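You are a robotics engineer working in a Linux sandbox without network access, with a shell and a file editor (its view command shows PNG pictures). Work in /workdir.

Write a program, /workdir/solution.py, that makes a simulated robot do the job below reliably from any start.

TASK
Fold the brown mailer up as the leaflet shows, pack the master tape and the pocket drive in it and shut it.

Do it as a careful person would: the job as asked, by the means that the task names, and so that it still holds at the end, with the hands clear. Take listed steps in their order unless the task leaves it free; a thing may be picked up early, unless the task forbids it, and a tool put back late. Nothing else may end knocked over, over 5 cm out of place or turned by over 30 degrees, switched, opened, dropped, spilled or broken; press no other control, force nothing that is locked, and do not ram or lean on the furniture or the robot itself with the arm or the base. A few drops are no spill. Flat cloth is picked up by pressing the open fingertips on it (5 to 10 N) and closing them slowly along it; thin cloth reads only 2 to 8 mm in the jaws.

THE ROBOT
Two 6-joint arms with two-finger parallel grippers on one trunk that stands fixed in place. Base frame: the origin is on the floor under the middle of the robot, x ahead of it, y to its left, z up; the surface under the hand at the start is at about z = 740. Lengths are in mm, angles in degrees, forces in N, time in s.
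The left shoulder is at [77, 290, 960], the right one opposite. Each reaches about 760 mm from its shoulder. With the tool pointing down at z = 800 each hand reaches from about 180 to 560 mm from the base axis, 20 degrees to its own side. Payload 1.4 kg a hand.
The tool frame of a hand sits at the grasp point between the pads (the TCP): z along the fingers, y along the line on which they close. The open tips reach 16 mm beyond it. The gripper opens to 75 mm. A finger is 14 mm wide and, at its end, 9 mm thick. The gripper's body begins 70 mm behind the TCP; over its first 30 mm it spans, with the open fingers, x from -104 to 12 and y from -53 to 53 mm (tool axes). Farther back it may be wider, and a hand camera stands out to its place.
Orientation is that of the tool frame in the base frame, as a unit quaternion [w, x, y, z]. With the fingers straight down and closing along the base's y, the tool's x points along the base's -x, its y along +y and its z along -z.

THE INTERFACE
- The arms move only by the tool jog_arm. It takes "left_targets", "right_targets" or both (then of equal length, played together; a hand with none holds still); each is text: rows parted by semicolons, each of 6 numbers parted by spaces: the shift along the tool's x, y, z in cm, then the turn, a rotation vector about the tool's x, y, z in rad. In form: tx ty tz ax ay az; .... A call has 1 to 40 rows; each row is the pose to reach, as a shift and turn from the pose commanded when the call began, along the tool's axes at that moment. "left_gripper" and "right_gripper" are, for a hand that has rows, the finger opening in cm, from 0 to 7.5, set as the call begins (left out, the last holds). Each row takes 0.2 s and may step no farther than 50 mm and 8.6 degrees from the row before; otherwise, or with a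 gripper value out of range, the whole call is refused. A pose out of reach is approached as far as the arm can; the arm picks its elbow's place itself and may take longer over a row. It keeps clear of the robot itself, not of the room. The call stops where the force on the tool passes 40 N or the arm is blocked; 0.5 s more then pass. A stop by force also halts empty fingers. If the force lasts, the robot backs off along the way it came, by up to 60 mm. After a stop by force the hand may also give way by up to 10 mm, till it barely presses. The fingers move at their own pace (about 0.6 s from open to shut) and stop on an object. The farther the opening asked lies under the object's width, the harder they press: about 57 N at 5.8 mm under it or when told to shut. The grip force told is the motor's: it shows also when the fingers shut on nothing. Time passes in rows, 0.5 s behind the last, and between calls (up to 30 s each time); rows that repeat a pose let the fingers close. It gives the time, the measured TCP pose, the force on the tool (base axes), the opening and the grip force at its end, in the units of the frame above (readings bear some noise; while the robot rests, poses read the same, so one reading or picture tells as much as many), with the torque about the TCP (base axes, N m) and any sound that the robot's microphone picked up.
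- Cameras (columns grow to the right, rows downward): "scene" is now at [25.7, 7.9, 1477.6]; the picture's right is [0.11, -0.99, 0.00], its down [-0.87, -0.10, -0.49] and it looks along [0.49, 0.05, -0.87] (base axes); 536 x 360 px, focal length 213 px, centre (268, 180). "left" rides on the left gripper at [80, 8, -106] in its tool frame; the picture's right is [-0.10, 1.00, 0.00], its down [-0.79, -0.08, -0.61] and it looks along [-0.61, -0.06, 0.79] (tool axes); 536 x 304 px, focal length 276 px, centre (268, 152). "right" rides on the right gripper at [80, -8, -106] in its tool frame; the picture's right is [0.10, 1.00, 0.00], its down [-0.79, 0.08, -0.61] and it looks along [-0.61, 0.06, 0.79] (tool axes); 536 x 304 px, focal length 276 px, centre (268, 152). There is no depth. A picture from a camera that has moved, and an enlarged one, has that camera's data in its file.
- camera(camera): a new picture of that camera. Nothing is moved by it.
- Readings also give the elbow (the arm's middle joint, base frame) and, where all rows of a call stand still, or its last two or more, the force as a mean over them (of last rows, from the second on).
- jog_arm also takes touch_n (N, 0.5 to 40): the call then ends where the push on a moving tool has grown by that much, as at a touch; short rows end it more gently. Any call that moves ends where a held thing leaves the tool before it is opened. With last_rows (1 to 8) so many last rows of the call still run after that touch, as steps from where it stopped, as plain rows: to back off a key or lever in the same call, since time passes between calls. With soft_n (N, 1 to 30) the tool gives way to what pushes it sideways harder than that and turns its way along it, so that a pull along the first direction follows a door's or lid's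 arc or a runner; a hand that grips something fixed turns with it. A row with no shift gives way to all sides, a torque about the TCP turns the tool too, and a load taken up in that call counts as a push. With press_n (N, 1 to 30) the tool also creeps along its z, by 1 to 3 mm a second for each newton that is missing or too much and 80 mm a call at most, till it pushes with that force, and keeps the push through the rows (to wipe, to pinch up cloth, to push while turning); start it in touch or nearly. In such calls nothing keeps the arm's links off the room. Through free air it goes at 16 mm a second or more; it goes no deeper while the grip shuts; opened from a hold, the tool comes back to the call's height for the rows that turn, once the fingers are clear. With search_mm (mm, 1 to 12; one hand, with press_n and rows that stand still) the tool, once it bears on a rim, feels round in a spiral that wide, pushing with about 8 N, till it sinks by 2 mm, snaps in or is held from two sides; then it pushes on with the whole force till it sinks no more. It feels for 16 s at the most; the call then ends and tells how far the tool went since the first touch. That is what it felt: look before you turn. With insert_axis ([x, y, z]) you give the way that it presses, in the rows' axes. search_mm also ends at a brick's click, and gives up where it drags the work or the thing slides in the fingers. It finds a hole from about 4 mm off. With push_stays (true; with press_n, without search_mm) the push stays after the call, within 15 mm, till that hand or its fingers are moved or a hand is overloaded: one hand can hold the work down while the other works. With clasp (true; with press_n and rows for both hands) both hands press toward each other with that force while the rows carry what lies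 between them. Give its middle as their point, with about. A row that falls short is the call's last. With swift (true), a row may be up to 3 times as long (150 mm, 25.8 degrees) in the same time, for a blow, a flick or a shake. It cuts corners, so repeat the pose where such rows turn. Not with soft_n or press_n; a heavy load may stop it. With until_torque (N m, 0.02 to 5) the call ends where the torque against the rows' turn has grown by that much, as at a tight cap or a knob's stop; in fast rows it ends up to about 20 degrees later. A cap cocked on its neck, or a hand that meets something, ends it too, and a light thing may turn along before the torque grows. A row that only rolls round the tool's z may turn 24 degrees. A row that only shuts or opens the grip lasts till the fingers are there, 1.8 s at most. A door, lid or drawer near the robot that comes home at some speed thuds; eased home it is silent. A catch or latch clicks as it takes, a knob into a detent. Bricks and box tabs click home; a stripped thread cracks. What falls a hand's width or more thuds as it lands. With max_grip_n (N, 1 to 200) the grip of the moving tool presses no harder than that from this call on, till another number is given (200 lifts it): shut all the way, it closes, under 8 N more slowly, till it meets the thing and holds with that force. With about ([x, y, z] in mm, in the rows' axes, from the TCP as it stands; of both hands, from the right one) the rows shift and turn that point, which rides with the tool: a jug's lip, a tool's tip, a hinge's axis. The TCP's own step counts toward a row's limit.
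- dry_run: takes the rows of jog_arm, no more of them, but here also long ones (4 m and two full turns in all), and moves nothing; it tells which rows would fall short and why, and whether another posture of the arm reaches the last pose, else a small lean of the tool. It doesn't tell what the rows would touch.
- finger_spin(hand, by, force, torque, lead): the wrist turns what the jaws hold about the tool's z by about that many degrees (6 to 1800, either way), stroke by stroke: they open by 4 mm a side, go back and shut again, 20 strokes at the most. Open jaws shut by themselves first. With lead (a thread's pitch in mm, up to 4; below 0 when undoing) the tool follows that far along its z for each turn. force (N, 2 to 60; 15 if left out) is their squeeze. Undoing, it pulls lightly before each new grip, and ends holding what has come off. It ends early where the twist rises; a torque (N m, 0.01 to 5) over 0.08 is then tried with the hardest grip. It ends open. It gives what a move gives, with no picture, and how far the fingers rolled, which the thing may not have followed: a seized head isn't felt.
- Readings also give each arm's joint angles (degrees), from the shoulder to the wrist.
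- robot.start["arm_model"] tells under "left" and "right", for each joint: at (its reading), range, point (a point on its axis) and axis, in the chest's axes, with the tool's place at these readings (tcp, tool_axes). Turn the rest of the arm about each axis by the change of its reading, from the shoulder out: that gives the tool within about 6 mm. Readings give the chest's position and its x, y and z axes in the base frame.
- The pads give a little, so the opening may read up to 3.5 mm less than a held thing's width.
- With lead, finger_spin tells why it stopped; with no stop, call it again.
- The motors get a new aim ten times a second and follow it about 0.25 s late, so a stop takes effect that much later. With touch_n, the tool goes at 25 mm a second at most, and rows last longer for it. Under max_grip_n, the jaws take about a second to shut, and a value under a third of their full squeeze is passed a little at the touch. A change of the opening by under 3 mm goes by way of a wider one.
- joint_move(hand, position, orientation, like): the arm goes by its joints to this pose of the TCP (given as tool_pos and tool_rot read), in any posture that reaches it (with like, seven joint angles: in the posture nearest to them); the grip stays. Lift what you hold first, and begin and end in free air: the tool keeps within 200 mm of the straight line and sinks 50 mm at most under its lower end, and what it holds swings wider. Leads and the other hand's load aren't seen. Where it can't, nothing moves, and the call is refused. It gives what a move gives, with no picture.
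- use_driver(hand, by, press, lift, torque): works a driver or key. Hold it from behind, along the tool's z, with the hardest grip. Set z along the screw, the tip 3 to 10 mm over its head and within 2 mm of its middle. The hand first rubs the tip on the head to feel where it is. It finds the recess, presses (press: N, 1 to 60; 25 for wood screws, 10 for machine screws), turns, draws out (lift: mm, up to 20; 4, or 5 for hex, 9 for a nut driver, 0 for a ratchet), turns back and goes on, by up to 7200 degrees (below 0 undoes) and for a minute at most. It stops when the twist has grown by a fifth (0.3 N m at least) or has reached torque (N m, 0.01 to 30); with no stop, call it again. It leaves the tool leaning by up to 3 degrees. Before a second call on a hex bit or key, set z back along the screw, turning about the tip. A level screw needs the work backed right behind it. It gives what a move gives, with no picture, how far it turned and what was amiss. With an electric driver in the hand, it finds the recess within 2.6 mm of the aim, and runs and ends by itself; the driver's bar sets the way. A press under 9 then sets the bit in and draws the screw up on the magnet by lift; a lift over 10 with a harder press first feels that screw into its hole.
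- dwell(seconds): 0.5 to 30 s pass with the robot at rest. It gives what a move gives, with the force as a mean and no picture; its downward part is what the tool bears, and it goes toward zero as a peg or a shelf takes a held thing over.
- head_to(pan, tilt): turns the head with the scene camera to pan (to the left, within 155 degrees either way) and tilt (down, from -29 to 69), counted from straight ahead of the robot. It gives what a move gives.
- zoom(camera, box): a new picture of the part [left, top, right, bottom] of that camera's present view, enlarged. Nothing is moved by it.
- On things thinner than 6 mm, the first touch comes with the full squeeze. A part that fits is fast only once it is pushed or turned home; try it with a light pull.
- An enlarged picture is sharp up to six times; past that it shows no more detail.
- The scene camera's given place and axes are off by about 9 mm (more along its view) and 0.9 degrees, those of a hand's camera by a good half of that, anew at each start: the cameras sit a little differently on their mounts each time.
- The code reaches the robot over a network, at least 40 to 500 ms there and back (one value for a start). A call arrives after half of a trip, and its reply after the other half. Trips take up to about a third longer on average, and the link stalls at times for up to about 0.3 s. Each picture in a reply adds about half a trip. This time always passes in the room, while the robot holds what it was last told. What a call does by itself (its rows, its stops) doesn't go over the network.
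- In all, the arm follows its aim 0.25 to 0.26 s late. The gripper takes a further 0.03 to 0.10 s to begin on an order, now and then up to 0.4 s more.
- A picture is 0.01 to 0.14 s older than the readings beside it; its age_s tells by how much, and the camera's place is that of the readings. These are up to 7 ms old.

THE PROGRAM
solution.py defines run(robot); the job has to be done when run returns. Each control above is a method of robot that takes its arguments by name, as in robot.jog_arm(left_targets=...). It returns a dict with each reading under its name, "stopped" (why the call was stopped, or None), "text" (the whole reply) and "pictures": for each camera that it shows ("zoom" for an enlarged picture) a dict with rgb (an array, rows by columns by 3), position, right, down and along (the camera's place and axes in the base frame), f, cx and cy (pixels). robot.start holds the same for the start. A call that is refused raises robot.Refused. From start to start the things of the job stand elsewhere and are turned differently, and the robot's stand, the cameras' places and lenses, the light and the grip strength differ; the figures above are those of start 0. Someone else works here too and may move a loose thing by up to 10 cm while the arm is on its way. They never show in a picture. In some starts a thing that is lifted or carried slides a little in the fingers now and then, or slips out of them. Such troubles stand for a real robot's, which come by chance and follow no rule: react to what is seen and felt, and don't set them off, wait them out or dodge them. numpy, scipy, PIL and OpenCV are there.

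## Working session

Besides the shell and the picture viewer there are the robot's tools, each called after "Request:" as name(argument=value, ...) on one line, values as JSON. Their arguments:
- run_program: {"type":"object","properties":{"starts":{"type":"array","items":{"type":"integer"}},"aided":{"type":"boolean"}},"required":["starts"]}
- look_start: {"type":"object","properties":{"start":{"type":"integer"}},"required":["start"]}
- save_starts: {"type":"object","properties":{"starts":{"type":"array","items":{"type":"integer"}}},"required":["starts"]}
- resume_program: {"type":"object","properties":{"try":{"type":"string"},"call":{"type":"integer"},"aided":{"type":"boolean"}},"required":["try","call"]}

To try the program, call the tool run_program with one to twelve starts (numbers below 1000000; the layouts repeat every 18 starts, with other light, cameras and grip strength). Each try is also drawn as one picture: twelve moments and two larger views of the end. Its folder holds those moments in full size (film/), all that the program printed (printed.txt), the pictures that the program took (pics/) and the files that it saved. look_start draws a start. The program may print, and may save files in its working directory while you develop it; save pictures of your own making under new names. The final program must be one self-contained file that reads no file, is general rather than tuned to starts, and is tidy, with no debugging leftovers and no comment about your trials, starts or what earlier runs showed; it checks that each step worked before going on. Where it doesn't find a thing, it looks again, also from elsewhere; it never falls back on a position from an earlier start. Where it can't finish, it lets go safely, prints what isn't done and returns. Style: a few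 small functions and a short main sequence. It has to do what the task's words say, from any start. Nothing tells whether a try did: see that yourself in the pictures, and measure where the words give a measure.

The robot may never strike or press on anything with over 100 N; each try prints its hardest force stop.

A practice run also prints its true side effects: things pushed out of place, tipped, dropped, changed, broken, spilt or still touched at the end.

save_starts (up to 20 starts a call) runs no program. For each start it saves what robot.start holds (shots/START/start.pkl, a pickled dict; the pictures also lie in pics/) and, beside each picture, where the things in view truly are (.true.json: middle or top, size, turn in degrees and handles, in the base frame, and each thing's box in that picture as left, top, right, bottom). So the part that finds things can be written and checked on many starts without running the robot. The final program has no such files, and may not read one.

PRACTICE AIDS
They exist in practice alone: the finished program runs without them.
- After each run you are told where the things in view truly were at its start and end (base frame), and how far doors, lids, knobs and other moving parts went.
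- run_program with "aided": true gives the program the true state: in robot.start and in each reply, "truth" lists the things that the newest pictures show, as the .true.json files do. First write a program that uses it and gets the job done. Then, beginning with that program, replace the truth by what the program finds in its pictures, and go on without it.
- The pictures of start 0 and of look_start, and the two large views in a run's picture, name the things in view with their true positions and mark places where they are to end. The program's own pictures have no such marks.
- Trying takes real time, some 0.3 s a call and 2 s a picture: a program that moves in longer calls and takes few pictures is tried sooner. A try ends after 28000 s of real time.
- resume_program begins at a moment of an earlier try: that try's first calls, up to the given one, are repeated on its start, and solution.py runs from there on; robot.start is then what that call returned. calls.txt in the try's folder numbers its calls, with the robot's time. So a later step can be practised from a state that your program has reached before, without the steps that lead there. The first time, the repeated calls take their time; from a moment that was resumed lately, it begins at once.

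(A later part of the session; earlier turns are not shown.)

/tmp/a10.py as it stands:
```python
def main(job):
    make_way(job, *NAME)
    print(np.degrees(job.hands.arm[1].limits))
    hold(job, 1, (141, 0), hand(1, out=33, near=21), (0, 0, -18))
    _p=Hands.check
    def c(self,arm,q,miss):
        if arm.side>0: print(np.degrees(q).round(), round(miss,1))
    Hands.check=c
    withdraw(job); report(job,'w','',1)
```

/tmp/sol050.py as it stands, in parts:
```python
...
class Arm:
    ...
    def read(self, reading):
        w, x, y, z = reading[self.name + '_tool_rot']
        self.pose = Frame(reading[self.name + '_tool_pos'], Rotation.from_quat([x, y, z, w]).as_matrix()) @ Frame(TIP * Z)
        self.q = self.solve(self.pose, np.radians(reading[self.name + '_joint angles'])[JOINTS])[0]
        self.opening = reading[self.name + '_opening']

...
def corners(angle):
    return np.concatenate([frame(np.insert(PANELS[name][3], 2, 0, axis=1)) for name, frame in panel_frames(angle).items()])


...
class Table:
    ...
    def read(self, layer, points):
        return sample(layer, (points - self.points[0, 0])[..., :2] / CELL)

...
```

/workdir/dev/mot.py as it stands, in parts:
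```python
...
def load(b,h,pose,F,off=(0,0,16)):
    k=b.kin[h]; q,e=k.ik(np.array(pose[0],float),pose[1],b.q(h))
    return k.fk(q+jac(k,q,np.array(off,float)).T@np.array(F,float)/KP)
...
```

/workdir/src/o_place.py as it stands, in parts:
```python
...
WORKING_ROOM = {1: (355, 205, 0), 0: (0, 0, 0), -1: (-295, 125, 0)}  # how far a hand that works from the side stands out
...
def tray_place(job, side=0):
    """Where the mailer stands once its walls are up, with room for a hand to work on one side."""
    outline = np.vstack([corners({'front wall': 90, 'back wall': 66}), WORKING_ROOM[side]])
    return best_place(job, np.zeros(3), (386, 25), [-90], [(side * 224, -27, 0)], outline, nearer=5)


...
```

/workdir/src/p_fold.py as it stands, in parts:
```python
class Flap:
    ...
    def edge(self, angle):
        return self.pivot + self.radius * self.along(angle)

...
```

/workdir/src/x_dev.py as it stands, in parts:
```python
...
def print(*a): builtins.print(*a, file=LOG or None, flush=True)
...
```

```bash
cd /workdir && cat src/p_fold.py src/p_lid.py
```

```text
class Flap:
    """A wall of the mailer, and the point of an edge by which a hand raises it."""

    def __init__(self, name, side, pivot, edge, moment):
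        self.name, self.side = name, side
        self.pivot = vec(*pivot, 1.5)
        self.radius = np.linalg.norm(vec(*edge, 1.5) - self.pivot)
        self.out = (vec(*edge, 1.5) - self.pivot) / self.radius
        self.force = moment / self.radius

    def along(self, angle):
        return self.out * cos(angle) + Z * sin(angle)

    def normal(self, angle):
        return Z * cos(angle) - self.out * sin(angle)

    def edge(self, angle):
        return self.pivot + self.radius * self.along(angle)

    def behind(self, angle, overlap):
        """Where the fingertips are when they lie against the flap, so far below its edge."""
        point = self.edge(angle) - overlap * self.along(max(angle, 90)) + 8 * self.out
        return np.maximum(point, (-np.inf, -np.inf, 3))


def break_crease(job, flap, R, top, squeeze, slant=(0, 0, 0)):
    """Slides the shut fingers over the table against the edge of a flat wall and lifts it by friction."""
    side, out = flap.side, flap.out
    beside = flap.edge(0) + 14 * out + 3 * Z
    job.go(side, at(beside + 70 * Z, R), at(beside + 10 * Z, R), speed=220, grip=0)
    job.go(side, at(beside - 6 * Z, R), at(beside - 6 * Z, R, -3.5 * Z), speed=40)
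    start = job.now(side).p - 6 * out
    job.go(side, *[at(start, R, -share * min(squeeze[1][0], 7.5) * (out + slant) - 3.5 * Z) for share in np.linspace(.3, 1, 8)])
    offset = job.now(side).p - flap.edge(0)
    report(job, 'touch', ini(flap.name), side, -side)
    if abs(offset @ out - 7) > 9:
        raise Failed('the fingers missed the edge of the ' + flap.name)
    way = [at(flap.edge(a) + offset, R, flap.force * min(1, a / 8) * flap.normal(a) - np.interp(a, *squeeze) * (flap.along(a) + slant))
           for a in (0, 3, *np.arange(top, 6, -10)[::-1])]
    job.go(side, *way, speed=flap.radius * .8)
    report(job, 'lift', ini(flap.name), side, -side)
    job.go(side, at(job.now(side).p + 8 * out, R), at(flap.edge(top / 2) + 25 * out + 12 * Z, R), speed=150)


def push_over(job, flap, stance, top, overlap, last):
    """Gets behind a wall that has begun to rise, pushes it on to the top angle and holds it there. Stance gives the hand's rotation at each angle."""
    side, start = flap.side, job.angle[flap.name]
    first = flap.behind(start, overlap) + 14 * flap.out
    job.go(side, at(first + 10 * flap.out + (overlap + 20) * Z, stance(start)), at(first, stance(start)), speed=220, grip=0)
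    way = [at(flap.behind(a, overlap), stance(a), flap.force * np.interp(a, [start, start + 12], [0, 1])
              * (np.interp(a, [start, start * 1.5 + 25], [0, 1]) * flap.normal(a) - np.interp(a, [35, 50, 80], [.8, .6, 0]) * flap.along(a)))
           for a in np.linspace(start, top, 14)]
    job.go(side, *way, at(flap.behind(top, overlap), stance(top), last * flap.force * flap.normal(top)), speed=flap.radius)
    job.hands.dwell(7)
    report(job, 'over', ini(flap.name) + ' l llw', side, -side)
    job.go(side, *[at(flap.behind(a, overlap), stance(a)) for a in np.linspace(top - 10, 65, 6)], at(flap.behind(62, -25), stance(62)), speed=200)
    report(job, 'rest', ini(flap.name) + ' l llw', side, -side)


def raise_front(job):
    flap = Flap('front wall', 1, (26, -51.5), (26, -112.3), 265)
    if job.angle[flap.name] < 8:
        hold(job, -1, (0, 22), hand(-1, near=-33, roll=90), (0, -4, -18))
        break_crease(job, flap, hand(1, roll=-90), 50, ([15, 50], [8, 7.5]))
    else:
        hold(job, -1, (-10, 62), hand(-1, near=-33, roll=90), (0, -3, -15))
        push_over(job, flap, lambda angle: hand(1, 10, 15, -90), 148, 13, 2.8)


def raise_back(job):
    """The half-raised lid outweighs the floor and tips it, so its angle is measured with the floor held down."""
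    flap = Flap('back wall', -1, (-92, 51.5), (-92, 199), 265)
    if job.angle[flap.name] < 35:
        hold(job, 1, (-20, 5), hand(1, out=30, roll=60), (0, 3, -18))
        look(job, {flap.name: (0, 40)})
        for enough in 12, 12, 7, 6:
            if job.angle[flap.name] >= enough:
                break
            break_crease(job, flap, hand(-1, roll=71), 55, ([15, 50], [8, 5]), -.3 * X)
            make_way(job, -1)
            look(job, {flap.name: (0, 40)})
        lift_off(job, 1)
    if job.angle[flap.name] >= 6:
        hold(job, 1, (141, 0), hand(1, out=33, near=21), (0, 0, -18))
        push_over(job, flap, lambda angle: hand(-1, np.interp(angle, [105, 145], [39, 15]), roll=85), 145, 18, 1.3)
        job.go(1, at(job.now(1).p + 100 * Z, job.now(1).R), speed=200)


EAR_STANCES = {'back': ([0, 60, 100], [(42, 10, -25), (45, 16, -30), (45, 28, -30)]),
               'front': ([0, 60, 130], [(40, 18, 100), (45, 15, 90), (45, 8, 80)])}


def fold_ear(job, side, end):
    """Pushes an ear round low down, so that its wall stays upright."""
    name, toward = '%s %s ear' % (NAME[side], end), 1 if end == 'back' else -1

    def behind(angle, gap=10, radius=36, force=0):
        frame = panel_frames({**job.angle, name: angle})[name]
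        knots, stances = EAR_STANCES[end]
        R = hand(side, *(np.interp(angle, knots, column) for column in zip(*stances)))
        return at(frame((side * (80 + radius), toward * 65, -gap)), R, force * frame.R @ Z)
    start = job.angle[name]
    first = behind(start, 22, 85)[0]
    job.go(side, at(first.p + 70 * Z, first.R), at(first.p, first.R), behind(start, 22), speed=200, grip=0)
    job.go(side, *[behind(a, force=np.interp(a - start, [0, 15], [0, 3])) for a in np.linspace(start, 146, 14)], speed=45)
    job.hands.dwell(3)
    report(job, 'ear', ini(name) + ' fw bw', side, -side)
    last = behind(146)[0]
    job.go(side, behind(125), behind(110), at(behind(110)[0].p + (side * 45, 0, 70), last.R), speed=150)
    report(job, 'rest', ini(name) + ' fw bw', side, -side)


def fold_ears(job, side):
    place_tray(job, side)
    grip_front(job, -side)
    report(job, 'grip', 'fw', -side)
    for end in ('back', 'front'):
        if job.angle['%s %s ear' % (NAME[side], end)] < 68:
            fold_ear(job, side, end)


def by_finger(side, point, R, opening, push=(0, 0, 0)):
    """The waypoint that puts the middle of one finger's tip on a point: the inner finger, or the front one if the hand is rolled."""
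    return at(point + R @ (0, -side * (opening / 2 + 4), 4), R, push)


def side_parts(side):
    return [NAME[side] + part for part in (' outer wall', ' wall top', ' inner wall')]


def behind_strip(side, outer, bend, across=0., along=0., gap=5):
    """The waypoint that lays the inner finger on the end of a side flap whose two upper creases share the bend."""
    parts, slope = side_parts(side), outer + bend
    frame = panel_frames(dict(zip(parts, (outer, bend / 2, bend / 2))))[parts[2]]
    lean, near = np.interp(slope, [60, 130, 180, 240], [0, 15, 15, 0]), np.interp(slope, [40, 100], [0, 32])
    point = frame((side * 209.5, np.interp(slope, [40, 120], [-20, -13]), -1.5)) - turn(-side * Y, max(slope, 90 - lean)) @ (side * 20, 0, gap)
    return by_finger(side, np.maximum(point, (-np.inf, -np.inf, 8)), hand(side, lean, near), 62, frame.R @ (-side * along, 0, across))


def roll_over(job, side):
    """Pushes a half-raised side flap up, over the ears and down with one finger, while the other comes to lie outside."""
    names = ' '.join(map(ini, side_parts(side)))
    outer, top, inner = (job.angle[name] for name in side_parts(side))
    bend, first = top + inner, behind_strip(side, outer, top + inner, gap=20)[0]
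    job.go(side, at(first.p + (side * 10, 0, 60), first.R), at(first.p, first.R), speed=220, grip=62)
    steps = [(o, bend + np.interp(o - outer, [0, 20], [0, 22]), np.interp(o - outer, [0, 15], [.5, 1.7]), np.interp(o + bend, [30, 70], [2, 0]))
             for o in np.linspace(outer, 90, 7)]
    steps += [(90, b, 3.3, np.interp(b, [90, 130], [0, -2])) for b in np.linspace(min(bend + 22, 130), 152, 9)[1:]]
    for i in range(0, len(steps), 5):
        job.go(side, *(behind_strip(side, *step) for step in steps[i:i + 5]), speed=70)
        report(job, 'roll %d %d' % steps[i + 4][:2], names + ' fw bw l llw', side)
        if side * (job.now(side).p - behind_strip(side, *steps[i + 4])[0].p)[0] > 8.5 or np.linalg.norm(job.hands.arm[side].force()) > 10:
            job.go(side, *(behind_strip(side, *step[:2]) for step in steps[i + 3::-2]), at(first.p, first.R), speed=70)
            raise Failed('the %s wall is caught' % NAME[side])


def rock(job, side, squeeze, lean):
    """Grips the double wall and leans inward. The fingers roll on it, and the inner one draws the inner wall down."""
    R, clicks, x = hand(side, 0, 32), job.hands.clicks, job.now(side).p[0]
    job.hands.grip(side, 14)
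    job.go(side, at((x, -10, 25), R))
    job.hands.grip(side, 0, squeeze)
    point = job.now(side).p
    for angle in np.linspace(0, lean, 4):
        if job.hands.clicks == clicks:
            job.go(side, *[at(point, turn(Y, -side * angle) @ R, (side * angle * squeeze / 80, 0, -12))] * 2, speed=30)
            report(job, 'rock %g %.0f' % (squeeze, angle), ' '.join(map(ini, side_parts(side))), side)
    job.go(side, at(job.now(side).p, job.now(side).R))
    job.hands.grip(side, 16)
    job.go(side, at(point, R))


def stroke(job, side, squeeze, lean):
    """Grips the double wall lightly and pushes down, so that the fingers slide and drag the inner wall along."""
    R, clicks, x = hand(side, lean, 32), job.hands.clicks, job.now(side).p[0]
    job.hands.grip(side, 14)
    job.go(side, at((x, -10, 39), R))
    job.hands.grip(side, 0, squeeze)
    for force in 14, 19, 24:
        if job.hands.clicks == clicks and job.now(side).p[2] > 25:
            job.go(side, at((x, -10, 32), R, -force * Z), speed=30)
            report(job, 'stroke', ' '.join(map(ini, side_parts(side))), side)
    job.go(side, at(job.now(side).p, R))


def latch(job, side):
    """Squeezes the double wall shut, and works the inner wall down till its tab clicks into the slot."""
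    names = ' '.join(map(ini, side_parts(side))) + ' fw bw'
    R, clicks = hand(side, 0, 32), job.hands.clicks
    job.go(side, *[at((side * 84, -10, 26), R, -6 * Z)] * 2, grip=46)
    job.go(side, at((side * 79, -10, job.now(side).p[2]), R))
    report(job, 'deep', names, side)
    for way, squeeze, lean in [(rock, 20, 13), (rock, 12, 15), (rock, 30, 15), (stroke, 6, 0), (stroke, 7, 2), (stroke, 6, -2), (stroke, 8.5, 1), (stroke, 5, 4)] * 2:
        if job.hands.clicks == clicks and job.hands.grip(side, 0) > 11:
            report(job, 'jam', names, side)
            job.go(side, at(job.now(side).p, R, 4 * Z), at(job.now(side).p, R))
        report(job, 'shut', names, side)
        if job.hands.clicks > clicks:
            break
        way(job, side, squeeze, lean)


def flatten_wing(job):
    """Pushes back the wing by which the back wall was raised, as it would stand in the side flap's way."""
    R = hand(-1, 35, 10, 90)
    job.go(-1, at((-135, 5, 150), R), at((-108, 12, 118), R), speed=200, grip=0)
    job.go(-1, at((-108, 60, 118), R, 2.5 * Y), speed=60)
    report(job, 'flatten', 'llw l bw', -1)
    job.go(-1, at((-108, 25, 118), R), at((-150, 5, 140), R), speed=150)
    job.angle['left lid wing'] = -3
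    report(job, 'flat', 'llw l bw', -1)


def raise_side(job, side):
    """Lifts a side flap off the table, and tells whether a finger fits under its end."""
    names = side_parts(side)

    def risen():
        return panel_frames(job.angle)[names[2]]((side * 209.5, 0, 0))[2] >= 15
    for _ in range(3):
        if not risen():
            break_crease(job, Flap(names[0], side, (side * 83.3, -27), (side * 209.5, -27), 160), hand(side), 55, ([3, 15], [6, 3]))
            make_way(job, side)
            look(job, dict.fromkeys(names[:2], (0, 50)))
    return risen()


def fold_side(job, side):
    """One hand holds the mailer by its lid while the other rolls a side flap over the ears."""
    place_tray(job, side)
    grip_panel(job, -side, 'lid', (-side * 57, 51, 91), turn(X, -2) @ hand(-side, 55, 0, 90), 15)
    report(job, 'held', 'fw bw l', -side)
    if side < 0:
        flatten_wing(job)
        make_way(job, -1)
    look(job, {'back wall': (60, 100)})
    if raise_side(job, side):
        roll_over(job, side)
        clicks = job.hands.clicks
        try:
            latch(job, side)
        finally:
            job.hands.grip(side, 40)
            if job.hands.clicks == clicks:  # a loose inner wall would hook the finger
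                job.go(side, *(behind_strip(side, *step) for step in ((90, 150), (90, 130), (80, 110), (60, 100), (45, 90, 0, 0, 25))), speed=60, grip=62)
                report(job, 'backed', ' '.join(map(ini, side_parts(side))), side)


def fold_walls(job):
    attempt(job, 'raise the front wall', raise_front, lambda: job.angle['front wall'] > 74, {'front wall': (0, 100)}, 7)
    attempt(job, 'raise the back wall', raise_back, lambda: job.angle['back wall'] > 62, {'back wall': (0, 100), 'left lid wing': (0, 50)})
    mark(job, 'back')
    for side in NAME:
        ears = ['%s %s ear' % (NAME[side], end) for end in ('back', 'front')]
        attempt(job, 'fold the %s ears' % NAME[side], lambda job: fold_ears(job, side), lambda: min(job.angle[ear] for ear in ears) > 68,
                {'back wall': (56, 100), **dict.fromkeys(ears, (0, 110))}, 3)
    mark(job, 'ears')
    for side in NAME:
        parts = side_parts(side)
        attempt(job, 'fold the %s wall' % NAME[side], lambda job: fold_side(job, side), lambda: sum(job.angle[part] for part in parts) > 245,
                {'back wall': (56, 100), **dict.fromkeys(parts[:2], (2, 90))})
    mark(job, 'tray')


TUCKED = 112  # bent so far, the tuck flap passes the front wall and keeps most of its spring


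def behind_tuck(job, angle, opening, gap=0, push=(0, 0, 0), radius=34):
    """The waypoint that lays the right hand's front finger on the outside of the tuck flap."""
    frame = panel_frames({**job.angle, 'tuck flap': angle})['tuck flap']
    R = turn(X, job.angle['lid'] * (job.angle['lid'] > 12) + np.interp(angle, [40, TUCKED], [0, -30])) @ hand(1, 55, 0, 90)
    return by_finger(1, frame((18, 212 + radius, -gap - np.interp(angle, [0, 60], [6.5, 10]))), R, opening, frame.R @ push)


def fold_tuck(job):
    """Clamps the lid high up and pushes the tuck flap over."""
    opening = 54
    grip_panel(job, -1, 'lid', (-58, 50, 116), hand(-1, 72, 1, 90), 14)
    report(job, 'clamp', 'bw l tf llw', -1)
    look(job, {'back wall': (70, 100)})
    start, holder = job.angle['tuck flap'], job.now(-1)
    first = behind_tuck(job, start, opening, 18, radius=43)[0]
    job.go(1, at(first(-85 * Z) - 70 * Y, first.R), at(first(-85 * Z), first.R), at(first.p, first.R), speed=200, grip=opening)
    for part in np.split(np.r_[start + np.arange(3), np.linspace(start + 10, TUCKED + 5, 12)], 3):
        way = [behind_tuck(job, a, opening, push=np.interp(a - start, [0, 3, 40], [2, 7, 6]) * Z, radius=43) for a in part]
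        job.both({1: way, -1: [at(holder.p, holder.R, -14 * Z - push * Y) for _, push in way]}, speed=45)
        report(job, 'tuck %d' % part[-1], 'bw l tf', 1, -1)
    job.hands.dwell(5)
    last = behind_tuck(job, 60, opening, 15)[0]
    job.go(1, behind_tuck(job, 95, opening), at(last.p, last.R), at(last(-60 * Z), last.R))
    report(job, 'rest', 'bw l tf', 1, -1)


def fold_wing(job, side):
    """Pushes a wing round with the front finger and pinches it flat against the lid."""
    name, R, opening = NAME[side] + ' lid wing', hand(side, 74, 0, 90), 52
    names = 'bw l tf llw rlw'
    place_tray(job, side)
    grip_panel(job, -side, 'front wall', (-side * 22, -55, 49), turn(X, 4) @ hand(-side, 62, 0, 90), 16, 86)
    report(job, 'held', names, -side)
    look(job)

    def behind(angle, gap=5, force=0):
        give = {'back wall': np.interp(force * cos(angle), [-2, 0, 2], [84, job.angle['back wall'], 91]), 'lid': 1.6 * force * cos(angle)}
        frame = panel_frames({**job.angle, **give, name: angle})[name]
        return by_finger(side, frame((side * 113, 152, -1.5 - gap)), R, opening, force * frame.R @ Z)
    start = job.angle[name]
    first = behind(start, 22)[0]
    job.go(side, at(first(-45 * Z) - 60 * Y + 15 * Z, R), at(first(-45 * Z), R), at(first.p, R), speed=200, grip=opening)
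    for part in np.split(np.r_[start + np.arange(3), np.linspace(start + 10, 135, 12)], 3):
        job.go(side, *[behind(a, force=np.interp(a - start, [0, 3, 40], [1.5, 5, 4])) for a in part], speed=45)
        report(job, 'wing %d' % part[-1], names, side, -side)
    job.go(side, at(job.now(side).p - 10 * Y, R), grip=30)
    job.hands.grip(side, 9)
    report(job, 'pinch', names, side, -side)
    job.hands.dwell(5)
    job.go(side, behind(140), behind(110), behind(90), behind(80, 12), at(behind(80, 12)[0](-60 * Z), R), grip=opening)
    report(job, 'rest', names, side, -side)


def lid_frame(job, angle):
    return panel_frames({**job.angle, 'lid': angle})['lid']


def straddle(job):
    """Pushes the tuck flap down toward the lid's crease, and holds it so between the fingers."""
    opening, start = 54, job.angle['tuck flap']
    first = behind_tuck(job, start, opening, 18)[0]
    job.go(1, at(first(-70 * Z), first.R), at(first.p, first.R), speed=200, grip=opening)
    for part in np.split(np.linspace(start, TUCKED - 4, 6), 2):
        job.go(1, *[behind_tuck(job, a, opening, push=np.interp(a - start, [0, 15], [0, 5.5]) * vec(0, -np.interp(a, [70, 105], [.6, 0]), 1)) for a in part], speed=45)
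        report(job, 'push %d' % part[-1], 'bw l tf', 1)
    job.hands.grip(1, 36)
    report(job, 'straddle', 'bw l tf', 1)


def swing_lid(job):
    """Carries the lid round till the tuck flap's end is behind the front wall. Gives the point of the lid that the back finger lies on."""
    straddle(job)
    start = job.angle['lid']
    grasp = lid_frame(job, start).inverse() @ job.now(1)

    def on_lid(angle):
        """The force that shuts the lid and neither tips nor slides the mailer."""
        return lid_frame(job, angle).R @ vec(0, -min(7, 2.6 / np.tan(np.radians(max(angle, 1)))), 2.6)
    job.go(1, at(job.now(1).p, job.now(1).R, on_lid(start) * (start > 12) - 7 * Z * (start <= 12)))
    report(job, 'free', 'bw l tf llw rlw', 1)
    for a, b in ((8, 24), (32, 48), (52, 58), (62, 70)):
        if b > start:
            job.go(1, *[(lid_frame(job, a) @ grasp, on_lid(a)) for a in np.linspace(max(a, start), b, 3)], speed=50)
        report(job, 'lid %d' % b, 'fw bw l tf llw rlw', 1)
    return grasp((0, -22, -4))


def shut_lid(job):
    """Swings the lid over and presses it home, while the other hand sets the front wall upright."""
    spot, opening = swing_lid(job), 48

    def press(angle, slant, force):
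        R = turn(X, slant) @ hand(1, 50, 0, 90)
        return at(lid_frame(job, angle)(spot) + R @ (0, opening / 2 + 4, 4), R, (0, -.4, -force))
    job.go(1, at(job.now(1).p, job.now(1).R, (0, -.4, -4.5)))
    report(job, 'firm', 'fw bw l tf llw rlw', 1)
    job.go(1, press(76, 25, 4.5), speed=40, grip=opening)
    report(job, 'open', 'fw bw l tf llw rlw', 1)
    job.go(1, press(80, 10, 4.5), speed=40)
    report(job, 'let go', 'fw bw l tf llw rlw', 1)
    job.go(1, press(86, -3, 6), press(92, -10, 11), speed=40)
    report(job, 'home', 'fw bw l tf llw rlw', 1)
    R = hand(-1, 45, 20, 90)
    job.go(-1, at((-75, -100, 90), R), at((-45, -76, 48), R), speed=200, grip=0)
    job.go(-1, at((-45, -62, 48), R, 3.5 * Y), speed=40)
    job.hands.dwell(10)
    report(job, 'upright', 'fw bw l tf llw rlw', 1, -1)
    job.go(-1, at((-45, -80, 48), R), at((-75, -100, 90), R))
    job.go(1, press(90, -10, 0), at(press(90, -10, 0)[0].p + 70 * Z, press(90, -10, 0)[0].R), speed=40)
    job.angle.update({'back wall': 91, 'tuck flap': 88})
    report(job, 'shut', 'fw bw l tf llw rlw', 1)


def close_up_lid(job):
    place_tray(job)
    attempt(job, 'fold the tuck flap', fold_tuck, lambda: job.angle['tuck flap'] > 20, {'tuck flap': (-20, 80)}, 3)
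    job.angle['tuck flap'] = 62  # seen almost edge on, it can't be measured well
    mark(job, 'tuck')
    for side in NAME:
        wing = NAME[side] + ' lid wing'
        attempt(job, 'fold the ' + wing, lambda job: fold_wing(job, side), lambda: job.angle[wing] > 84, {wing: (0, 120)}, 4)
    mark(job, 'wings')
    place_tray(job)
    attempt(job, 'shut the lid', shut_lid, lambda: job.angle['lid'] > 84, {'lid': (0, 96)}, 3)
```

```bash
cd /workdir && cat /tmp/g.sh /tmp/f.sh /tmp/ear.sh; cat loc/a12.py; cat loc/t2.py; cat dev/log.sh; cat dev/names.py
```

```text
g() { echo "== $1"; I="$1" M=tray python3 loc/t2.py loc/a12.py 2>&1 | grep -v '^look\|^saw' | sed -E 's/ +/ /g; s/ (R|L) \[[^]]*\] F \[[^]]*\] op -?[0-9.]+//g; s/ [LR]\.f\|[a-z]+//g; s/ NEAR$//' | cut -c1-240; }
f() { echo "== $1"; FRONT=120 B="$1" python3 loc/t2.py ${2:-loc/a9.py} 2>&1 | grep -v '^look' | sed -E 's/ +/ /g; s/ (R|L) \[[^]]*\] F \[[^]]*\] op -?[0-9.]+//g; s/ [LR]\.f\|[a-z]+//g; s/ NEAR$//' | cut -c1-260; }
ear() { echo "== $1 $2"; E="$1" D="${2:-0,0}" O=/tmp/rec_$3.pkl M=back python3 loc/t2.py loc/a23.py 2>&1 | grep -E '^(ear|rest|GAVE|Trace|.*Error)' | sed -E 's/ +/ /g; s/ (R|L) \[[^]]*\] F \[[^]]*\] op -?[0-9.]+//g; s/ NEAR$//' | cut -c1-230; R=$3 python3 dev/e2.py 3 15 1 | grep fold_ear; }
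def main(job):
    s = job.robot
    for n, (x, y, yaw) in zip(ITEMS, eval(os.environ['I'])):
        j = s.d.joint(n); j.qpos[:] = [x / 1000, y / 1000, (740.1 + ITEMS[n][2] / 2) / 1000, cos(yaw / 2), 0, 0, sin(yaw / 2)]; j.qvel[:] = 0
    job.hands.dwell(.5); job.angle.update({n: TRUTH[n]['now'] for n in job.angle if n in TRUTH}); look(job)
    make_way(job, *NAME)
    pack(job)
    print([(n, job.box.inverse()(TRUTH[n]['centre'])) for n in ITEMS])
exec(open('/workdir/loc/h.py').read())
import os
s=Sim(box=eval(os.environ.get("B","(365,12,-48)")),items=((430,-350,0),(540,-350,0)),mu_t=.42); s.auto=1; s.views=eval(os.environ.get("V","[(70,25,(0,30,80),520)]"))
exec(open(sys.argv[1]).read())
try: run(s)
finally: s.sheet()
#!/bin/bash
# usage: dev/log.sh RUN [grep -v pattern] [width]
for d in /workdir/runs/$1*; do echo "== $(basename $d)"; grep -Ev "^(view|calibrated|scene|away|MARK${2:+|$2})" $d/log.txt | sed -E 's/ +/ /g; s/\[ /[/g; s/box \[([0-9]+ -?[0-9]+) [0-9]+\]/[\1]/; s/ op -?0\.[0-9]//g; s/([0-9])\.[0-9]?([] ])/\1\2/g' | cut -c1-${3:-200}; done
import dis,builtins,sys,types
src=open('/workdir/solution.py').read(); code=compile(src,'solution.py','exec'); g={}; exec(code,g); bad=set()
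def walk(c):
    for i in dis.get_instructions(c):
        if i.opname=='LOAD_GLOBAL' and i.argval not in g and not hasattr(builtins,i.argval): bad.add((c.co_name,i.argval))
    for k in c.co_consts:
        if isinstance(k,types.CodeType): walk(k)
walk(code); bad={b for b in bad if b[0]!='start_up'}; print('undefined:',bad or 'none')
```

```bash
cd /workdir && cat loc/h.py; . /tmp/g.sh; time g "((430,-350,10),(540,-340,60))"; time T=3 g "((622,-149,-98),(509,-232,-17))"
```

```text
import sys,time,glob,pickle,os; sys.path.insert(0,'/workdir/loc')
import sim as SM
from sim import Sim
def _rd(s,stopped=None,_o=Sim.read):
    r=_o(s,stopped); r['chest position']=[0,0,960]; r['chest axes']=[[1,0,0],[0,1,0],[0,0,1]]; return r
Sim.read=_rd
MODEL=SM.MODEL; STATE=None
for f in ['a_core','b_model','c_see','d_table','m_job','x_dev','n_step']+[p[13:-3] for p in sorted(glob.glob('/workdir/src/[op]_*.py'))]: exec(compile(open(f'/workdir/src/{f}.py').read(),f,'exec'))
FLEX=0.
def look(job,unsure=None):
    job.hands.note(job.robot.dwell(.3)); m=TRUTH['brown mailer']; job.box=Frame([*m['centre'][:2],740],turn(Z,m['yaw'])); job.angle={n:TRUTH[n]['now'] for n in job.angle}; job.fit=1; looked(job)
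Job.hand_picture=lambda job,side: None
def resume(s,name):
    st,A=pickle.load(open(f'/workdir/loc/{name}.pkl','rb')); s.restore(st); return resumed(s,A)
def fresh(s):
    job=Job(s); look(job); return job
class FakeTable(Table):
    def __init__(self, front=float(os.environ.get('FRONT', 200))):
        self.points = vec(450, 0, 740) + np.insert(np.mgrid[-700:701:CELL, -700:701:CELL], 2, 0, axis=0).T
        x, y = self.points[..., 0], self.points[..., 1]
        self.edge = np.float32(np.minimum(x - front, np.minimum(y + 470, 450 - y))); self.taken = (x > front + 450) & (np.abs(y) < 130) | (y < -515)
_jinit = Job.__init__
def _j(self, robot):
    _jinit(self, robot); self.table = FakeTable()
    if 'T' in os.environ: vars(self.table).update(pickle.load(open('/workdir/runs/048_start%s/table.pkl' % os.environ['T'], 'rb')))
Job.__init__ = _j
def _true_item(job, name):
    job.hands.note(job.robot.dwell(.1)); t = TRUTH[name]; return Frame(vec(*t['centre']) - ITEMS[name] * Z / 2, turn(Z, t['yaw']))
def see_items(job, names):
    make_way(job, 1, high=True); make_way(job, 1)
    for name in names: job.items[name] = _true_item(job, name)
def find_item(picture, name, near, reach, labelled=True):
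    item = _true_item(JOB[0], name); return (.8 if np.linalg.norm((item.p - near)[:2]) < reach * 1.2 else .2), item
JOB = [None]
def _j2(self, robot): _j(self, robot); JOB[0] = self
Job.__init__ = _j2
Job.close_up = lambda job, *a: None
== ((430,-350,10),(540,-340,60))
table #71 t=99 box [382 18 742] -90/0
gripped #73 t=101 box [382 18 742] -90/0 NEAR tape
lowered #75 t=109 box [382 18 742] -90/0 l=1 fw=84 NEAR tape
table #88 t=126 box [382 18 742] -90/0 NEAR tape
gripped #90 t=128 box [382 18 742] -90/0 NEAR drive
lowered #92 t=136 box [382 18 742] -90/0 l=0 fw=84 NEAR drive
[('master tape', array([-4.2, 0.7, 11.6])), ('pocket drive', array([-6. , 0.1, 28.1]))]
DONE
== ((622,-149,-98),(509,-232,-17))
carried #66 t=95 box [386 62 743] -91/1
table #83 t=117 box [386 62 742] -91/0
gripped #85 t=119 box [386 62 742] -91/0 NEAR drive
lowered #87 t=128 box [386 62 742] -91/0 l=0 fw=89 NEAR drive
slid master tape #100 t=149 box [386 62 742] -91/0 NEAR tape drive
table #110 t=166 box [386 62 742] -91/0
gripped #112 t=169 box [386 62 742] -91/0
FAILED the master tape is not in the fingers #114 t=172 box [386 62 742] -91/0 NEAR tape
FAILED the master tape has been moved #123 t=188 box [386 62 742] -91/0 LIMIT {'right': (5, [6, 50, 32, 88, 78, 106])}
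slid master tape #133 t=207 box [386 62 742] -91/0 LIMIT {'right': (9, [17, 52, 25, 82, 98, 46])} NEAR tape
slid master tape #143 t=224 box [386 62 742] -91/0 NEAR tape
table #153 t=239 box [386 62 742] -91/0 NEAR tape
gripped #155 t=242 box [386 62 742] -91/0 NEAR tape
lowered #157 t=250 box [386 62 742] -91/0 l=-0 fw=87 NEAR tape
[('master tape', array([-4.6, -0.5, 27.6])), ('pocket drive', array([-5.4, -0.2, 11. ]))]
DONE
real	0m14.296s
user	0m14.124s
sys	0m0.213s

real	0m45.815s
user	0m45.916s
sys	0m0.072s
```

```bash
cd /workdir && T=3 I="((622,-149,-98),(509,-232,-17))" M=tray python3 loc/t2.py loc/a12.py 2>&1 | sed -E 's/ +/ /g' | cut -c1-260
```

```text
look #57 fit 1.00 box [382.4 18.5 740. ] -89.5 err [0. 0.] 0.0 tilt 0 fw=84(84) bw=85(85) rfe=90(90) rbe=90(90) row=90(90) rwt=90(90.0) riw=90(90) lfe=90(90) lbe=90(90) low=90(90) lwt=90(90.1) liw=90(90)
carried #66 t=95 box [386 62 743] -91/1 L [-19.8 -50.4 41.1] F [-0.4 0.1 0.2] op 2.9 NEAR L.f|fw
look #72 fit 1.00 box [386.2 62. 740. ] -90.6 err [0. 0.] 0.0 tilt 0 fw=89(89) bw=84(84) rfe=90(90) rbe=90(90) row=90(90) rwt=90(90.0) riw=90(90) lfe=90(90) lbe=90(90) low=90(90) lwt=90(90.0) liw=90(90)
saw #77 pocket drive 0.20 [ 512.4 -227.5 740. ] -20 err [0. 0.] 0 tilt 0
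saw #82 pocket drive 0.80 [ 513.4 -226.2 740. ] -21 err [0. 0.] 0 tilt 0
table #83 t=117 box [386 62 742] -91/0 R [283. 129.4 0.2] F [ 0.2 0.3 -5. ] op 75.0 NEAR L.f|fw
gripped #85 t=119 box [386 62 742] -91/0 R [283.7 129. 3.6] F [0.4 0. 1.3] op 45.9 NEAR R.f|pocket drive
lowered #87 t=128 box [386 62 742] -91/0 l=0 fw=89 R [-3. -0.1 16.1] F [ 0.2 0.8 -1. ] op 45.9 NEAR R.f|pocket drive
look #92 fit 1.00 box [386.2 62. 740. ] -90.6 err [0. 0.] 0.0 tilt 0 fw=89(89) bw=84(84) rfe=90(90) rbe=90(90) row=90(90) rwt=90(90.0) riw=90(90) lfe=90(90) lbe=90(90) low=90(90) lwt=90(90.0) liw=90(90)
saw #93 pocket drive 0.80 [386.1 67.5 743. ] 90 err [0. 0.] 0 tilt 0
saw #94 master tape 0.20 [ 638.7 -164. 740. ] -106 err [0. 0.] 0 tilt 0
slid master tape #100 t=149 box [386 62 742] -91/0 R [223.2 161.9 3.3] F [ 1.3 -0.1 -7.3] op -0.0 NEAR R.f|fw R.f|master tape R.f|pocket drive
look #103 fit 1.00 box [386.2 62. 740. ] -90.6 err [0. 0.] 0.0 tilt 0 fw=88(88) bw=84(84) rfe=90(90) rbe=90(90) row=90(90) rwt=90(90.0) riw=90(90) lfe=90(90) lbe=90(90) low=90(90) lwt=90(90.0) liw=90(90)
saw #104 master tape 0.20 [ 566.6 -155.9 760.5] -99 err [0. 0.] -0 tilt 90
saw #109 master tape 0.80 [ 563. -153.7 760.5] -98 err [0. 0.] 0 tilt 90
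table #110 t=166 box [386 62 742] -91/0 R [215.9 168.6 4.2] F [ 0.2 0.3 -1. ] op 75.0
gripped #112 t=169 box [386 62 742] -91/0 R [212.1 179.3 34. ] F [-0.1 0.1 -0.4] op 8.2
FAILED the master tape is not in the fingers #114 t=172 box [386 62 742] -91/0 R [212.9 181.8 36.9] F [-0.2 -0.1 -0.6] op 75.0 L [-206.5 -78.5 187.4] F [-0.3 0.1 2. ] op 45.0 NEAR R.f|master tape
look #117 fit 1.00 box [386.2 62. 740. ] -90.6 err [0. 0.] 0.0 tilt 0 fw=88(88) bw=84(84) rfe=90(90) rbe=90(90) row=90(90) rwt=90(90.0) riw=90(90) lfe=90(90) lbe=90(90) low=90(90) lwt=90(90.0) liw=90(90)
saw #118 master tape 0.20 [ 567.3 -146.1 771.5] -30 err [0. 0.] 0 tilt 90
saw #123 master tape 0.80 [ 567.3 -146.1 771.5] -78 err [0. 0.] 0 tilt 90
FAILED the master tape has been moved #123 t=188 box [386 62 742] -91/0 R [201.5 170.7 95. ] F [-0. 0.4 -1.1] op 75.0 L [-206.5 -78.5 187.6] F [-0.3 0.1 1.8] op 45.0 LIMIT {'right': (5, [6, 50, 32, 88, 78, 106])}
look #126 fit 1.00 box [386.2 62. 740. ] -90.6 err [0. 0.] 0.0 tilt 0 fw=88(88) bw=84(84) rfe=90(90) rbe=90(90) row=90(90) rwt=90(90.0) riw=90(90) lfe=90(90) lbe=90(90) low=90(90) lwt=90(90.0) liw=90(90)
saw #127 master tape 0.20 [ 567.3 -146.1 771.5] -78 err [0. 0.] 0 tilt 90
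slid master tape #133 t=207 box [386 62 742] -91/0 R [298.1 88.6 22.6] F [ 0.2 -0.2 0.2] op -0.0 LIMIT {'right': (9, [17, 52, 25, 82, 98, 46])} NEAR R.f|master tape
look #136 fit 1.00 box [386.2 62. 740. ] -90.6 err [0. 0.] 0.0 tilt 0 fw=88(88) bw=84(84) rfe=90(90) rbe=90(90) row=90(90) rwt=90(90.0) riw=90(90) lfe=90(90) lbe=90(90) low=90(90) lwt=90(90.0) liw=90(90)
saw #137 master tape 0.20 [ 566.5 -207.8 740. ] -160 err [0. 0.] 0 tilt 0
slid master tape #143 t=224 box [386 62 742] -91/0 R [235.8 181.3 20.6] F [ -3.9 2.6 -10.2] op -0.0 NEAR R.f|master tape
look #146 fit 1.00 box [386.2 62. 740. ] -90.6 err [0. 0.] 0.0 tilt 0 fw=88(88) bw=84(84) rfe=90(90) rbe=90(90) row=90(90) rwt=90(90.0) riw=90(90) lfe=90(90) lbe=90(90) low=90(90) lwt=90(90.0) liw=90(90)
saw #147 master tape 0.20 [ 567.6 -197.5 740. ] -164 err [0. 0.] 0 tilt 0
saw #152 master tape 0.80 [ 566.7 -200.6 740. ] -166 err [0. 0.] 0 tilt 0
table #153 t=239 box [386 62 742] -91/0 R [263.4 182.8 1.4] F [-0.3 0.6 -5.6] op 75.0 NEAR R.f|master tape
gripped #155 t=242 box [386 62 742] -91/0 R [263.4 182.6 3.8] F [-0.1 -0.3 1.4] op 57.9 NEAR R.f|master tape
lowered #157 t=250 box [386 62 742] -91/0 l=-0 fw=87 R [-3.1 0.2 32.8] F [ 0.1 0.8 -1.2] op 57.9 NEAR R.f|master tape
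look #162 fit 1.00 box [386.2 62. 740. ] -90.6 err [0. 0.] 0.0 tilt 0 fw=87(87) bw=84(84) rfe=90(90) rbe=90(90) row=90(90) rwt=90(90.0) riw=90(90) lfe=90(90) lbe=90(90) low=90(90) lwt=90(90.0) liw=90(90)
saw #163 master tape 0.80 [385.7 66.6 759.1] -92 err [0. 0.] 0 tilt 0
[('master tape', array([-4.6, -0.5, 27.6])), ('pocket drive', array([-5.4, -0.2, 11. ]))]
DONE
```

```bash
cd /workdir && grep -n -i 'table\|master' loc/sim.py | cut -c1-260 | head -20; grep -E 'slid|saw' runs/050_start3/log.txt | sed -E 's/ +/ /g' | cut -c1-200
```

```text
61:        its=''.join(f'<body name="{n}" pos="{S([p[0],p[1],740.1+d[2]/2])}" euler="0 0 {np.radians(p[2])}"><freejoint name="{n}"/>'+G(n,boxv(*np.ravel([(-a/2,a/2) for a in d])),'item',c,f'mass="{m}"')+'</body>' for (n,d,c,m),p in zip((('master tape',(80,58,1
67:<worldbody><geom name="table" type="plane" size="2 2 .1" pos="0 0 .74" friction="{mu_t}" contype="8" conaffinity="7"/>{card}{its}{arms}</worldbody><equality>{eq}</equality><actuator>{act}</actuator></mujoco>'''
108:            if skip and 'table' in(a,b) and not any(w in a+b for w in('finger','camera','body')): continue
130:            if not fin and z<14: near[key,'table']=min(near.get((key,'table'),99),z)
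137:        for n,b in(('brown mailer','floor'),('master tape',)*2,('pocket drive',)*2):
saw #36 master tape 0.81 [ 419.5 -135.5 740.9] -98 err [-3.5 1.5] 1 tilt 0
saw #36 pocket drive 0.78 [596.5 65.5 740.9] -10 err [-10.5 3.5] 2 tilt 0
slid pocket drive #40 t=113 box [311 96 742] 54/0 R [-154.1 -348. 15.2] F [-2.8 -0.2 -6.7] op 0.0
saw #45 master tape 0.80 [ 419.5 -135.5 740.9] -98 err [-3.5 1.5] 1 tilt 0
saw #45 pocket drive 0.79 [ 509.5 -232.5 740.9] -17 err [-2.5 2.5] -0 tilt 0
slid master tape #49 t=139 box [311 96 742] 54/0 R [ -13. -400.2 18.7] F [ 0.7 -2.2 -6.8] op 0.0
saw #54 master tape 0.78 [ 622.5 -149.5 740.9] -98 err [-4.5 4.5] 1 tilt 0
saw #54 pocket drive 0.79 [ 509.5 -232.5 740.9] -17 err [-2.5 2.5] -0 tilt 0
saw #290 master tape 0.05 [399. 68. 743.9] -1 err [-228. 222.] -82 tilt 0
saw #292 master tape 0.77 [ 622.5 -149.5 740.9] -98 err [-4.5 4.5] 1 tilt 0
slid master tape #296 t=715 box [396 20 741] -92/0 R [193.4 -2.7 14.7] F [ 0.4 -2.4 -7.1] op 0.0
saw #300 master tape 0.05 [398.8 68. 743.9] -1 err [ 3.8 241. ] 83 tilt 0
saw #302 master tape 0.78 [ 391.5 -172.5 740.9] -83 err [-3.5 0.5] 1 tilt 0
slid master tape #306 t=738 box [396 20 741] -92/0 R [216.4 1.1 13.8] F [ 1.9 -0.6 -5.9] op 0.0
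saw #310 master tape 0.05 [398.9 68. 743.9] -1 err [ 4.9 259. ] 83 tilt 0
saw #312 master tape 0.76 [ 391.5 -190.5 740.9] -83 err [-2.5 0.5] 1 tilt 0
slid master tape #316 t=761 box [396 20 741] -92/0 R [214.6 -1. 14.2] F [-0.6 -2.1 -6. ] op 0.0
saw #320 master tape 0.05 [399.1 67.9 743.9] -3 err [ 6.1 258.9] 82 tilt 0
saw #322 master tape 0.75 [ 390.5 -190.5 740.9] -83 err [-2.5 0.5] 1 tilt 0
slid master tape #326 t=784 box [396 20 741] -92/0 R [214.1 -2.8 14.3] F [-1.1 -1.1 -6. ] op 0.0
saw #330 master tape 0.05 [398.7 68. 743.9] -1 err [ 5.7 259. ] 83 tilt 0
saw #332 master tape 0.75 [ 390.5 -190.5 740.9] -83 err [-2.5 0.5] 1 tilt 0
slid master tape #336 t=806 box [396 20 741] -92/0 R [215.5 -2.1 14.1] F [-1.2 -1.1 -6.2] op 0.0
saw #340 master tape 0.05 [399.1 67.9 743.9] -3 err [ 6.1 257.9] 82 tilt 0
saw #342 master tape 0.76 [ 390.5 -190.5 740.9] -83 err [-2.5 -0.5] 1 tilt 0
slid master tape #346 t=829 box [396 20 741] -92/0 R [214.2 -3.5 13.9] F [-1. -1.1 -5.9] op 0.0
saw #350 master tape 0.05 [398.7 67.9 743.9] -3 err [ 5.7 257.9] 82 tilt 0
saw #352 master tape 0.76 [ 390.5 -190.5 740.9] -83 err [-2.5 -0.5] 1 tilt 0
slid master tape #356 t=852 box [396 20 741] -92/0 R [214.5 -2.6 14. ] F [-1.1 -1.1 -6. ] op 0.0
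saw #360 master tape 0.05 [399.1 67.9 743.9] -3 err [ 6.1 257.9] 82 tilt 0
saw #362 master tape 0.76 [ 390.5 -189.5 740.9] -83 err [-2.5 0.5] 1 tilt 0
slid master tape #366 t=874 box [396 20 741] -92/0 R [215.1 -1.3 13.9] F [ 0.5 -1.1 -6.1] op 0.0
saw #370 master tape 0.05 [398.7 67.9 743.9] -1 err [ 5.7 257.9] 83 tilt 0
```

```bash
cd /workdir && cat loc/a21.py loc/a10.py loc/a5.py; ls loc/*.pkl; cat > /tmp/tp.py <<'E'
def main(job):
    import time
    for side in (0,1,-1):
        t=time.time(); p=tray_place(job, side); print(side, p.p, round(time.time()-t,2))
E
for T in 3 15 1 16 0 14 8; do echo T=$T; T=$T M=tray python3 loc/t2.py /tmp/tp.py 2>&1 | grep -E '^(0|1|-1) ' | tr '\n' ';'; echo; done
```

```text
# records the planned joint angles of a phase: P=walls|ears|sides|pack|lid
REC = []
_chk = Hands.check
def _rec(self, arm, q, miss):
    fr = sys._getframe(); names = []
    while fr: names.append(fr.f_code.co_name); fr = fr.f_back
    names = [n for n in names if n not in ('_rec', 'plan', 'move', 'go', 'both', '<dictcomp>', '<lambda>', '<listcomp>', 'attempt', 'main', 'run', '<module>')]
    REC.append(('/'.join(names[::-1][-2:]), arm.name, q.copy())); _chk(self, arm, q, miss)
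Hands.check = _rec
_main = None
def main(job):
    P = os.environ['P']
    try:
        if P == 'walls':
            make_way(job, *NAME, high=True); make_way(job, *NAME)
            raise_front(job); withdraw(job); look(job); raise_front(job); withdraw(job); look(job); raise_back(job); withdraw(job); look(job); place_tray(job)
            for side in NAME: fold_ears(job, side); withdraw(job); look(job)
        else:
            if P == 'sides': job.robot.preset(row=45,rwt=25,riw=20,low=45,lwt=25,liw=20,fw=(146,86),llw=8)
            job.angle.update({n: TRUTH[n]['now'] for n in job.angle if n in TRUTH}); look(job)
            if P == 'sides':
                for side in NAME: fold_side(job, side); withdraw(job); look(job)
            else: close_up_lid(job)
    finally: pickle.dump(REC, open('/tmp/rec_%s.pkl' % P, 'wb'))
def main(job):
    job.robot.preset(row=45,rwt=25,riw=20,low=45,lwt=25,liw=20,fw=(146,86),llw=int(os.environ.get('W',8))); job.angle.update({n: TRUTH[n]['now'] for n in job.angle if n in TRUTH}); look(job)
    for side in NAME:
        parts = side_parts(side)
        attempt(job, 'fold the %s wall' % NAME[side], lambda job: fold_side(job, side), lambda: sum(job.angle[part] for part in parts) > 245,
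                {'back wall': (56, 100), **dict.fromkeys(parts[:2], (2, 90))}, 1)
def main(job):
    job.angle.update({n: TRUTH[n]['now'] for n in job.angle if n in TRUTH})
    look(job)
    attempt(job, 'shut the lid', shut_lid, lambda: job.angle['lid'] > 84, {'lid': (0, 96)}, 1)
loc/back.pkl
loc/back1.pkl
loc/body.pkl
loc/ears.pkl
loc/earsleft.pkl
loc/earsright.pkl
loc/front.pkl
loc/held.pkl
loc/one.pkl
loc/packed.pkl
loc/square.pkl
loc/tmp.pkl
loc/tray.pkl
loc/tuck.pkl
loc/two.pkl
loc/wings.pkl
T=3
0 [381.  25. 740.] 0.01;1 [386.  70. 740.] 0.01;-1 [386.  85. 740.] 0.01;
T=15
0 [381.  25. 740.] 0.01;1 [441.  80. 740.] 0.01;-1 [381.  25. 740.] 0.01;
T=1
0 [386.  25. 740.] 0.01;1 [386.  25. 740.] 0.01;-1 [386.  25. 740.] 0.01;
T=16
0 [386.  70. 740.] 0.01;1 [386.  70. 740.] 0.01;-1 [386.  70. 740.] 0.01;
T=0
0 [386.  25. 740.] 0.01;1 [386.  25. 740.] 0.01;-1 [386.  25. 740.] 0.01;
T=14

T=8
0 [386.  25. 740.] 0.01;1 [386.  25. 740.] 0.01;-1 [386.  25. 740.] 0.01;
```

```bash
cd /workdir && cat > /tmp/tp2.py <<'E'
def main(job):
    ims=[]
    for T in (3,15,16,1):
        vars(job.table).update(pickle.load(open('/workdir/runs/048_start%s/table.pkl' % T, 'rb')))
        im=np.zeros(job.table.edge.shape+(3,),np.uint8); im[job.table.edge>0]=(120,120,120); im[job.table.taken]=(0,0,160)
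        im=cv2.resize(im,None,fx=2,fy=2,interpolation=cv2.INTER_NEAREST)
        for side,c in ((0,(255,255,255)),(1,(0,255,0)),(-1,(255,200,0))):
            p=tray_place(job,side)
            pts=p(np.vstack([corners({'front wall': 90, 'back wall': 66}), WORKING_ROOM[side],(side*224,-27,0)]))
            for q in pts:
                u,v=((q-job.table.points[0,0])[:2]/CELL*2).astype(int); cv2.circle(im,(u,v),2,c,-1)
        im=cv2.rotate(im,cv2.ROTATE_90_COUNTERCLOCKWISE)[:,::-1]
        ims.append(im[100:-100])
    cv2.imwrite('/workdir/pics/t.png',np.vstack([np.hstack(ims[:2]),np.hstack(ims[2:])]))
E
M=tray python3 loc/t2.py /tmp/tp2.py >/dev/null 2>&1; ls -la pics/t.png
```

```text
-rw-r--r-- 1 agent agent 28187 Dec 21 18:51 pics/t.png
```

View /workdir/pics/t.png

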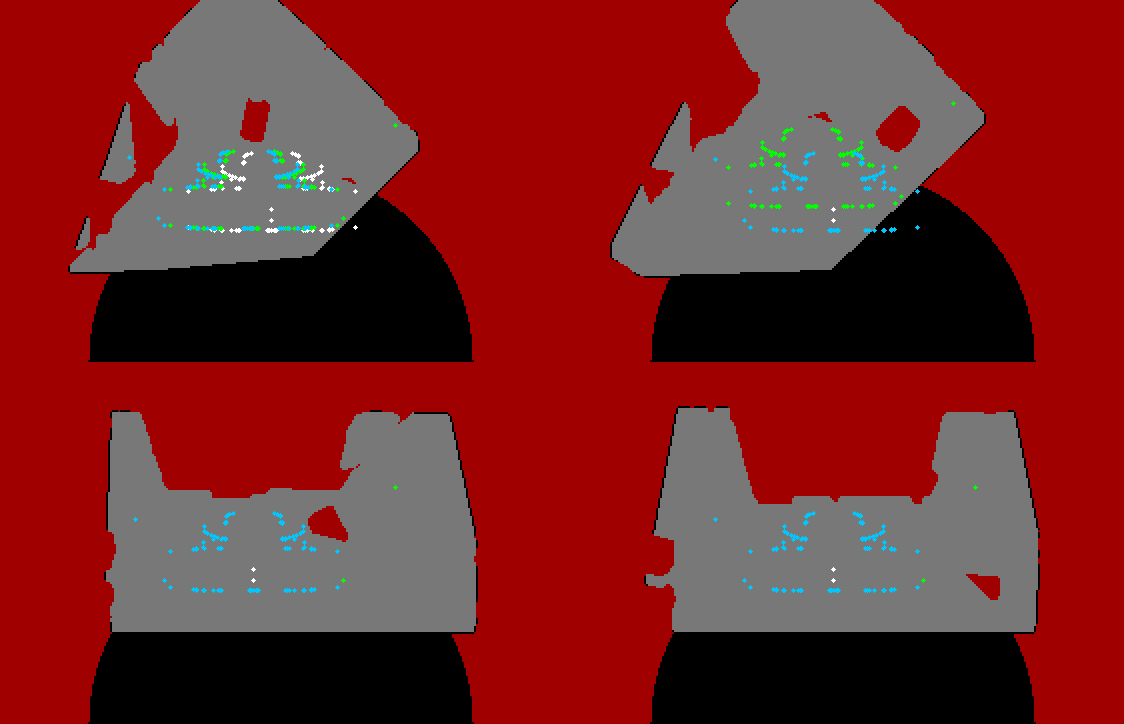

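```bash
cd /workdir && python3 - <<'E'
import re
p='src/o_place.py'; s=open(p).read()
s=s.replace("corners({'front wall': 90, 'back wall': 66}), WORKING_ROOM[side]])","corners({'front wall': 90, 'back wall': 66}), np.linspace(0, WORKING_ROOM[side], 16)])")
open(p,'w').write(s)
E
grep -h '^saw' runs/048_start{3,15,16,1}/log.txt | head -20 | sed -E 's/ +/ /g' | cut -c1-100; ls runs/048_start3 | head -20
```

```text
saw #36 master tape 0.80 [ 419.5 -135.5 741. ] -98 err [-3.5 1.5] 1 tilt 0
saw #36 pocket drive 0.78 [596.5 65.5 741. ] -10 err [-10.5 3.5] 2 tilt 0
saw #47 master tape 0.79 [ 419.5 -135.5 741. ] -98 err [-3.5 1.5] 1 tilt 0
saw #47 pocket drive 0.78 [575.5 13.5 741. ] -13 err [-7.5 3.5] 2 tilt 0
saw #56 master tape 0.79 [ 501.5 -237.5 741. ] -98 err [-1.5 1.5] 1 tilt 0
saw #56 pocket drive 0.78 [575.5 13.5 741. ] -13 err [-7.5 3.5] 2 tilt 0
saw #65 master tape 0.79 [ 501.5 -237.5 741. ] -98 err [-1.5 1.5] 1 tilt 0
saw #65 pocket drive 0.78 [ 606.5 -164.5 741. ] -17 err [-4.5 4.5] 2 tilt 0
saw #36 master tape 0.84 [ 579.5 -134.5 740.3] 136 err [ 0.5 -6.5] -0 tilt 0
saw #36 pocket drive 0.80 [563.5 50.5 740.3] -162 err [ 6.5 -8.5] -2 tilt 0
saw #45 master tape 0.83 [ 526.5 -199.5 740.3] 134 err [-0.5 -5.5] -0 tilt 0
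saw #45 pocket drive 0.80 [563.5 50.5 740.3] -162 err [ 6.5 -8.5] -2 tilt 0
saw #57 master tape 0.83 [ 526.5 -199.5 740.3] 134 err [-0.5 -5.5] -0 tilt 0
saw #57 pocket drive 0.76 [ 629.5 -133.5 740.3] -172 err [ 1.5 -8.5] -3 tilt 0
saw #72 master tape 0.83 [ 526.5 -199.5 740.3] 134 err [-0.5 -5.5] -0 tilt 0
saw #72 pocket drive 0.76 [ 629.5 -133.5 740.3] -172 err [ 1.5 -8.5] -3 tilt 0
saw #36 master tape 0.78 [ 482.5 -116.5 740.7] -152 err [-0.5 -4.5] 0 tilt 0
saw #36 pocket drive 0.76 [ 318.5 -214.5 740.7] 94 err [ 2.5 -6.5] -1 tilt 3
saw #48 master tape 0.78 [ 482.5 -116.5 740.7] -152 err [-0.5 -4.5] 0 tilt 0
saw #48 pocket drive 0.76 [ 317.5 -352.5 740.7] 94 err [ 0.5 -4.5] -1 tilt 0
calls.txt
film.png
item036.pkl
item047.pkl
item056.pkl
item065.pkl
log.txt
look034.pkl
look034.png
look045.pkl
look045.png
look054.pkl
look054.png
look063.pkl
look063.png
look074.pkl
look074.png
look075.pkl
look075.png
look083.pkl
```

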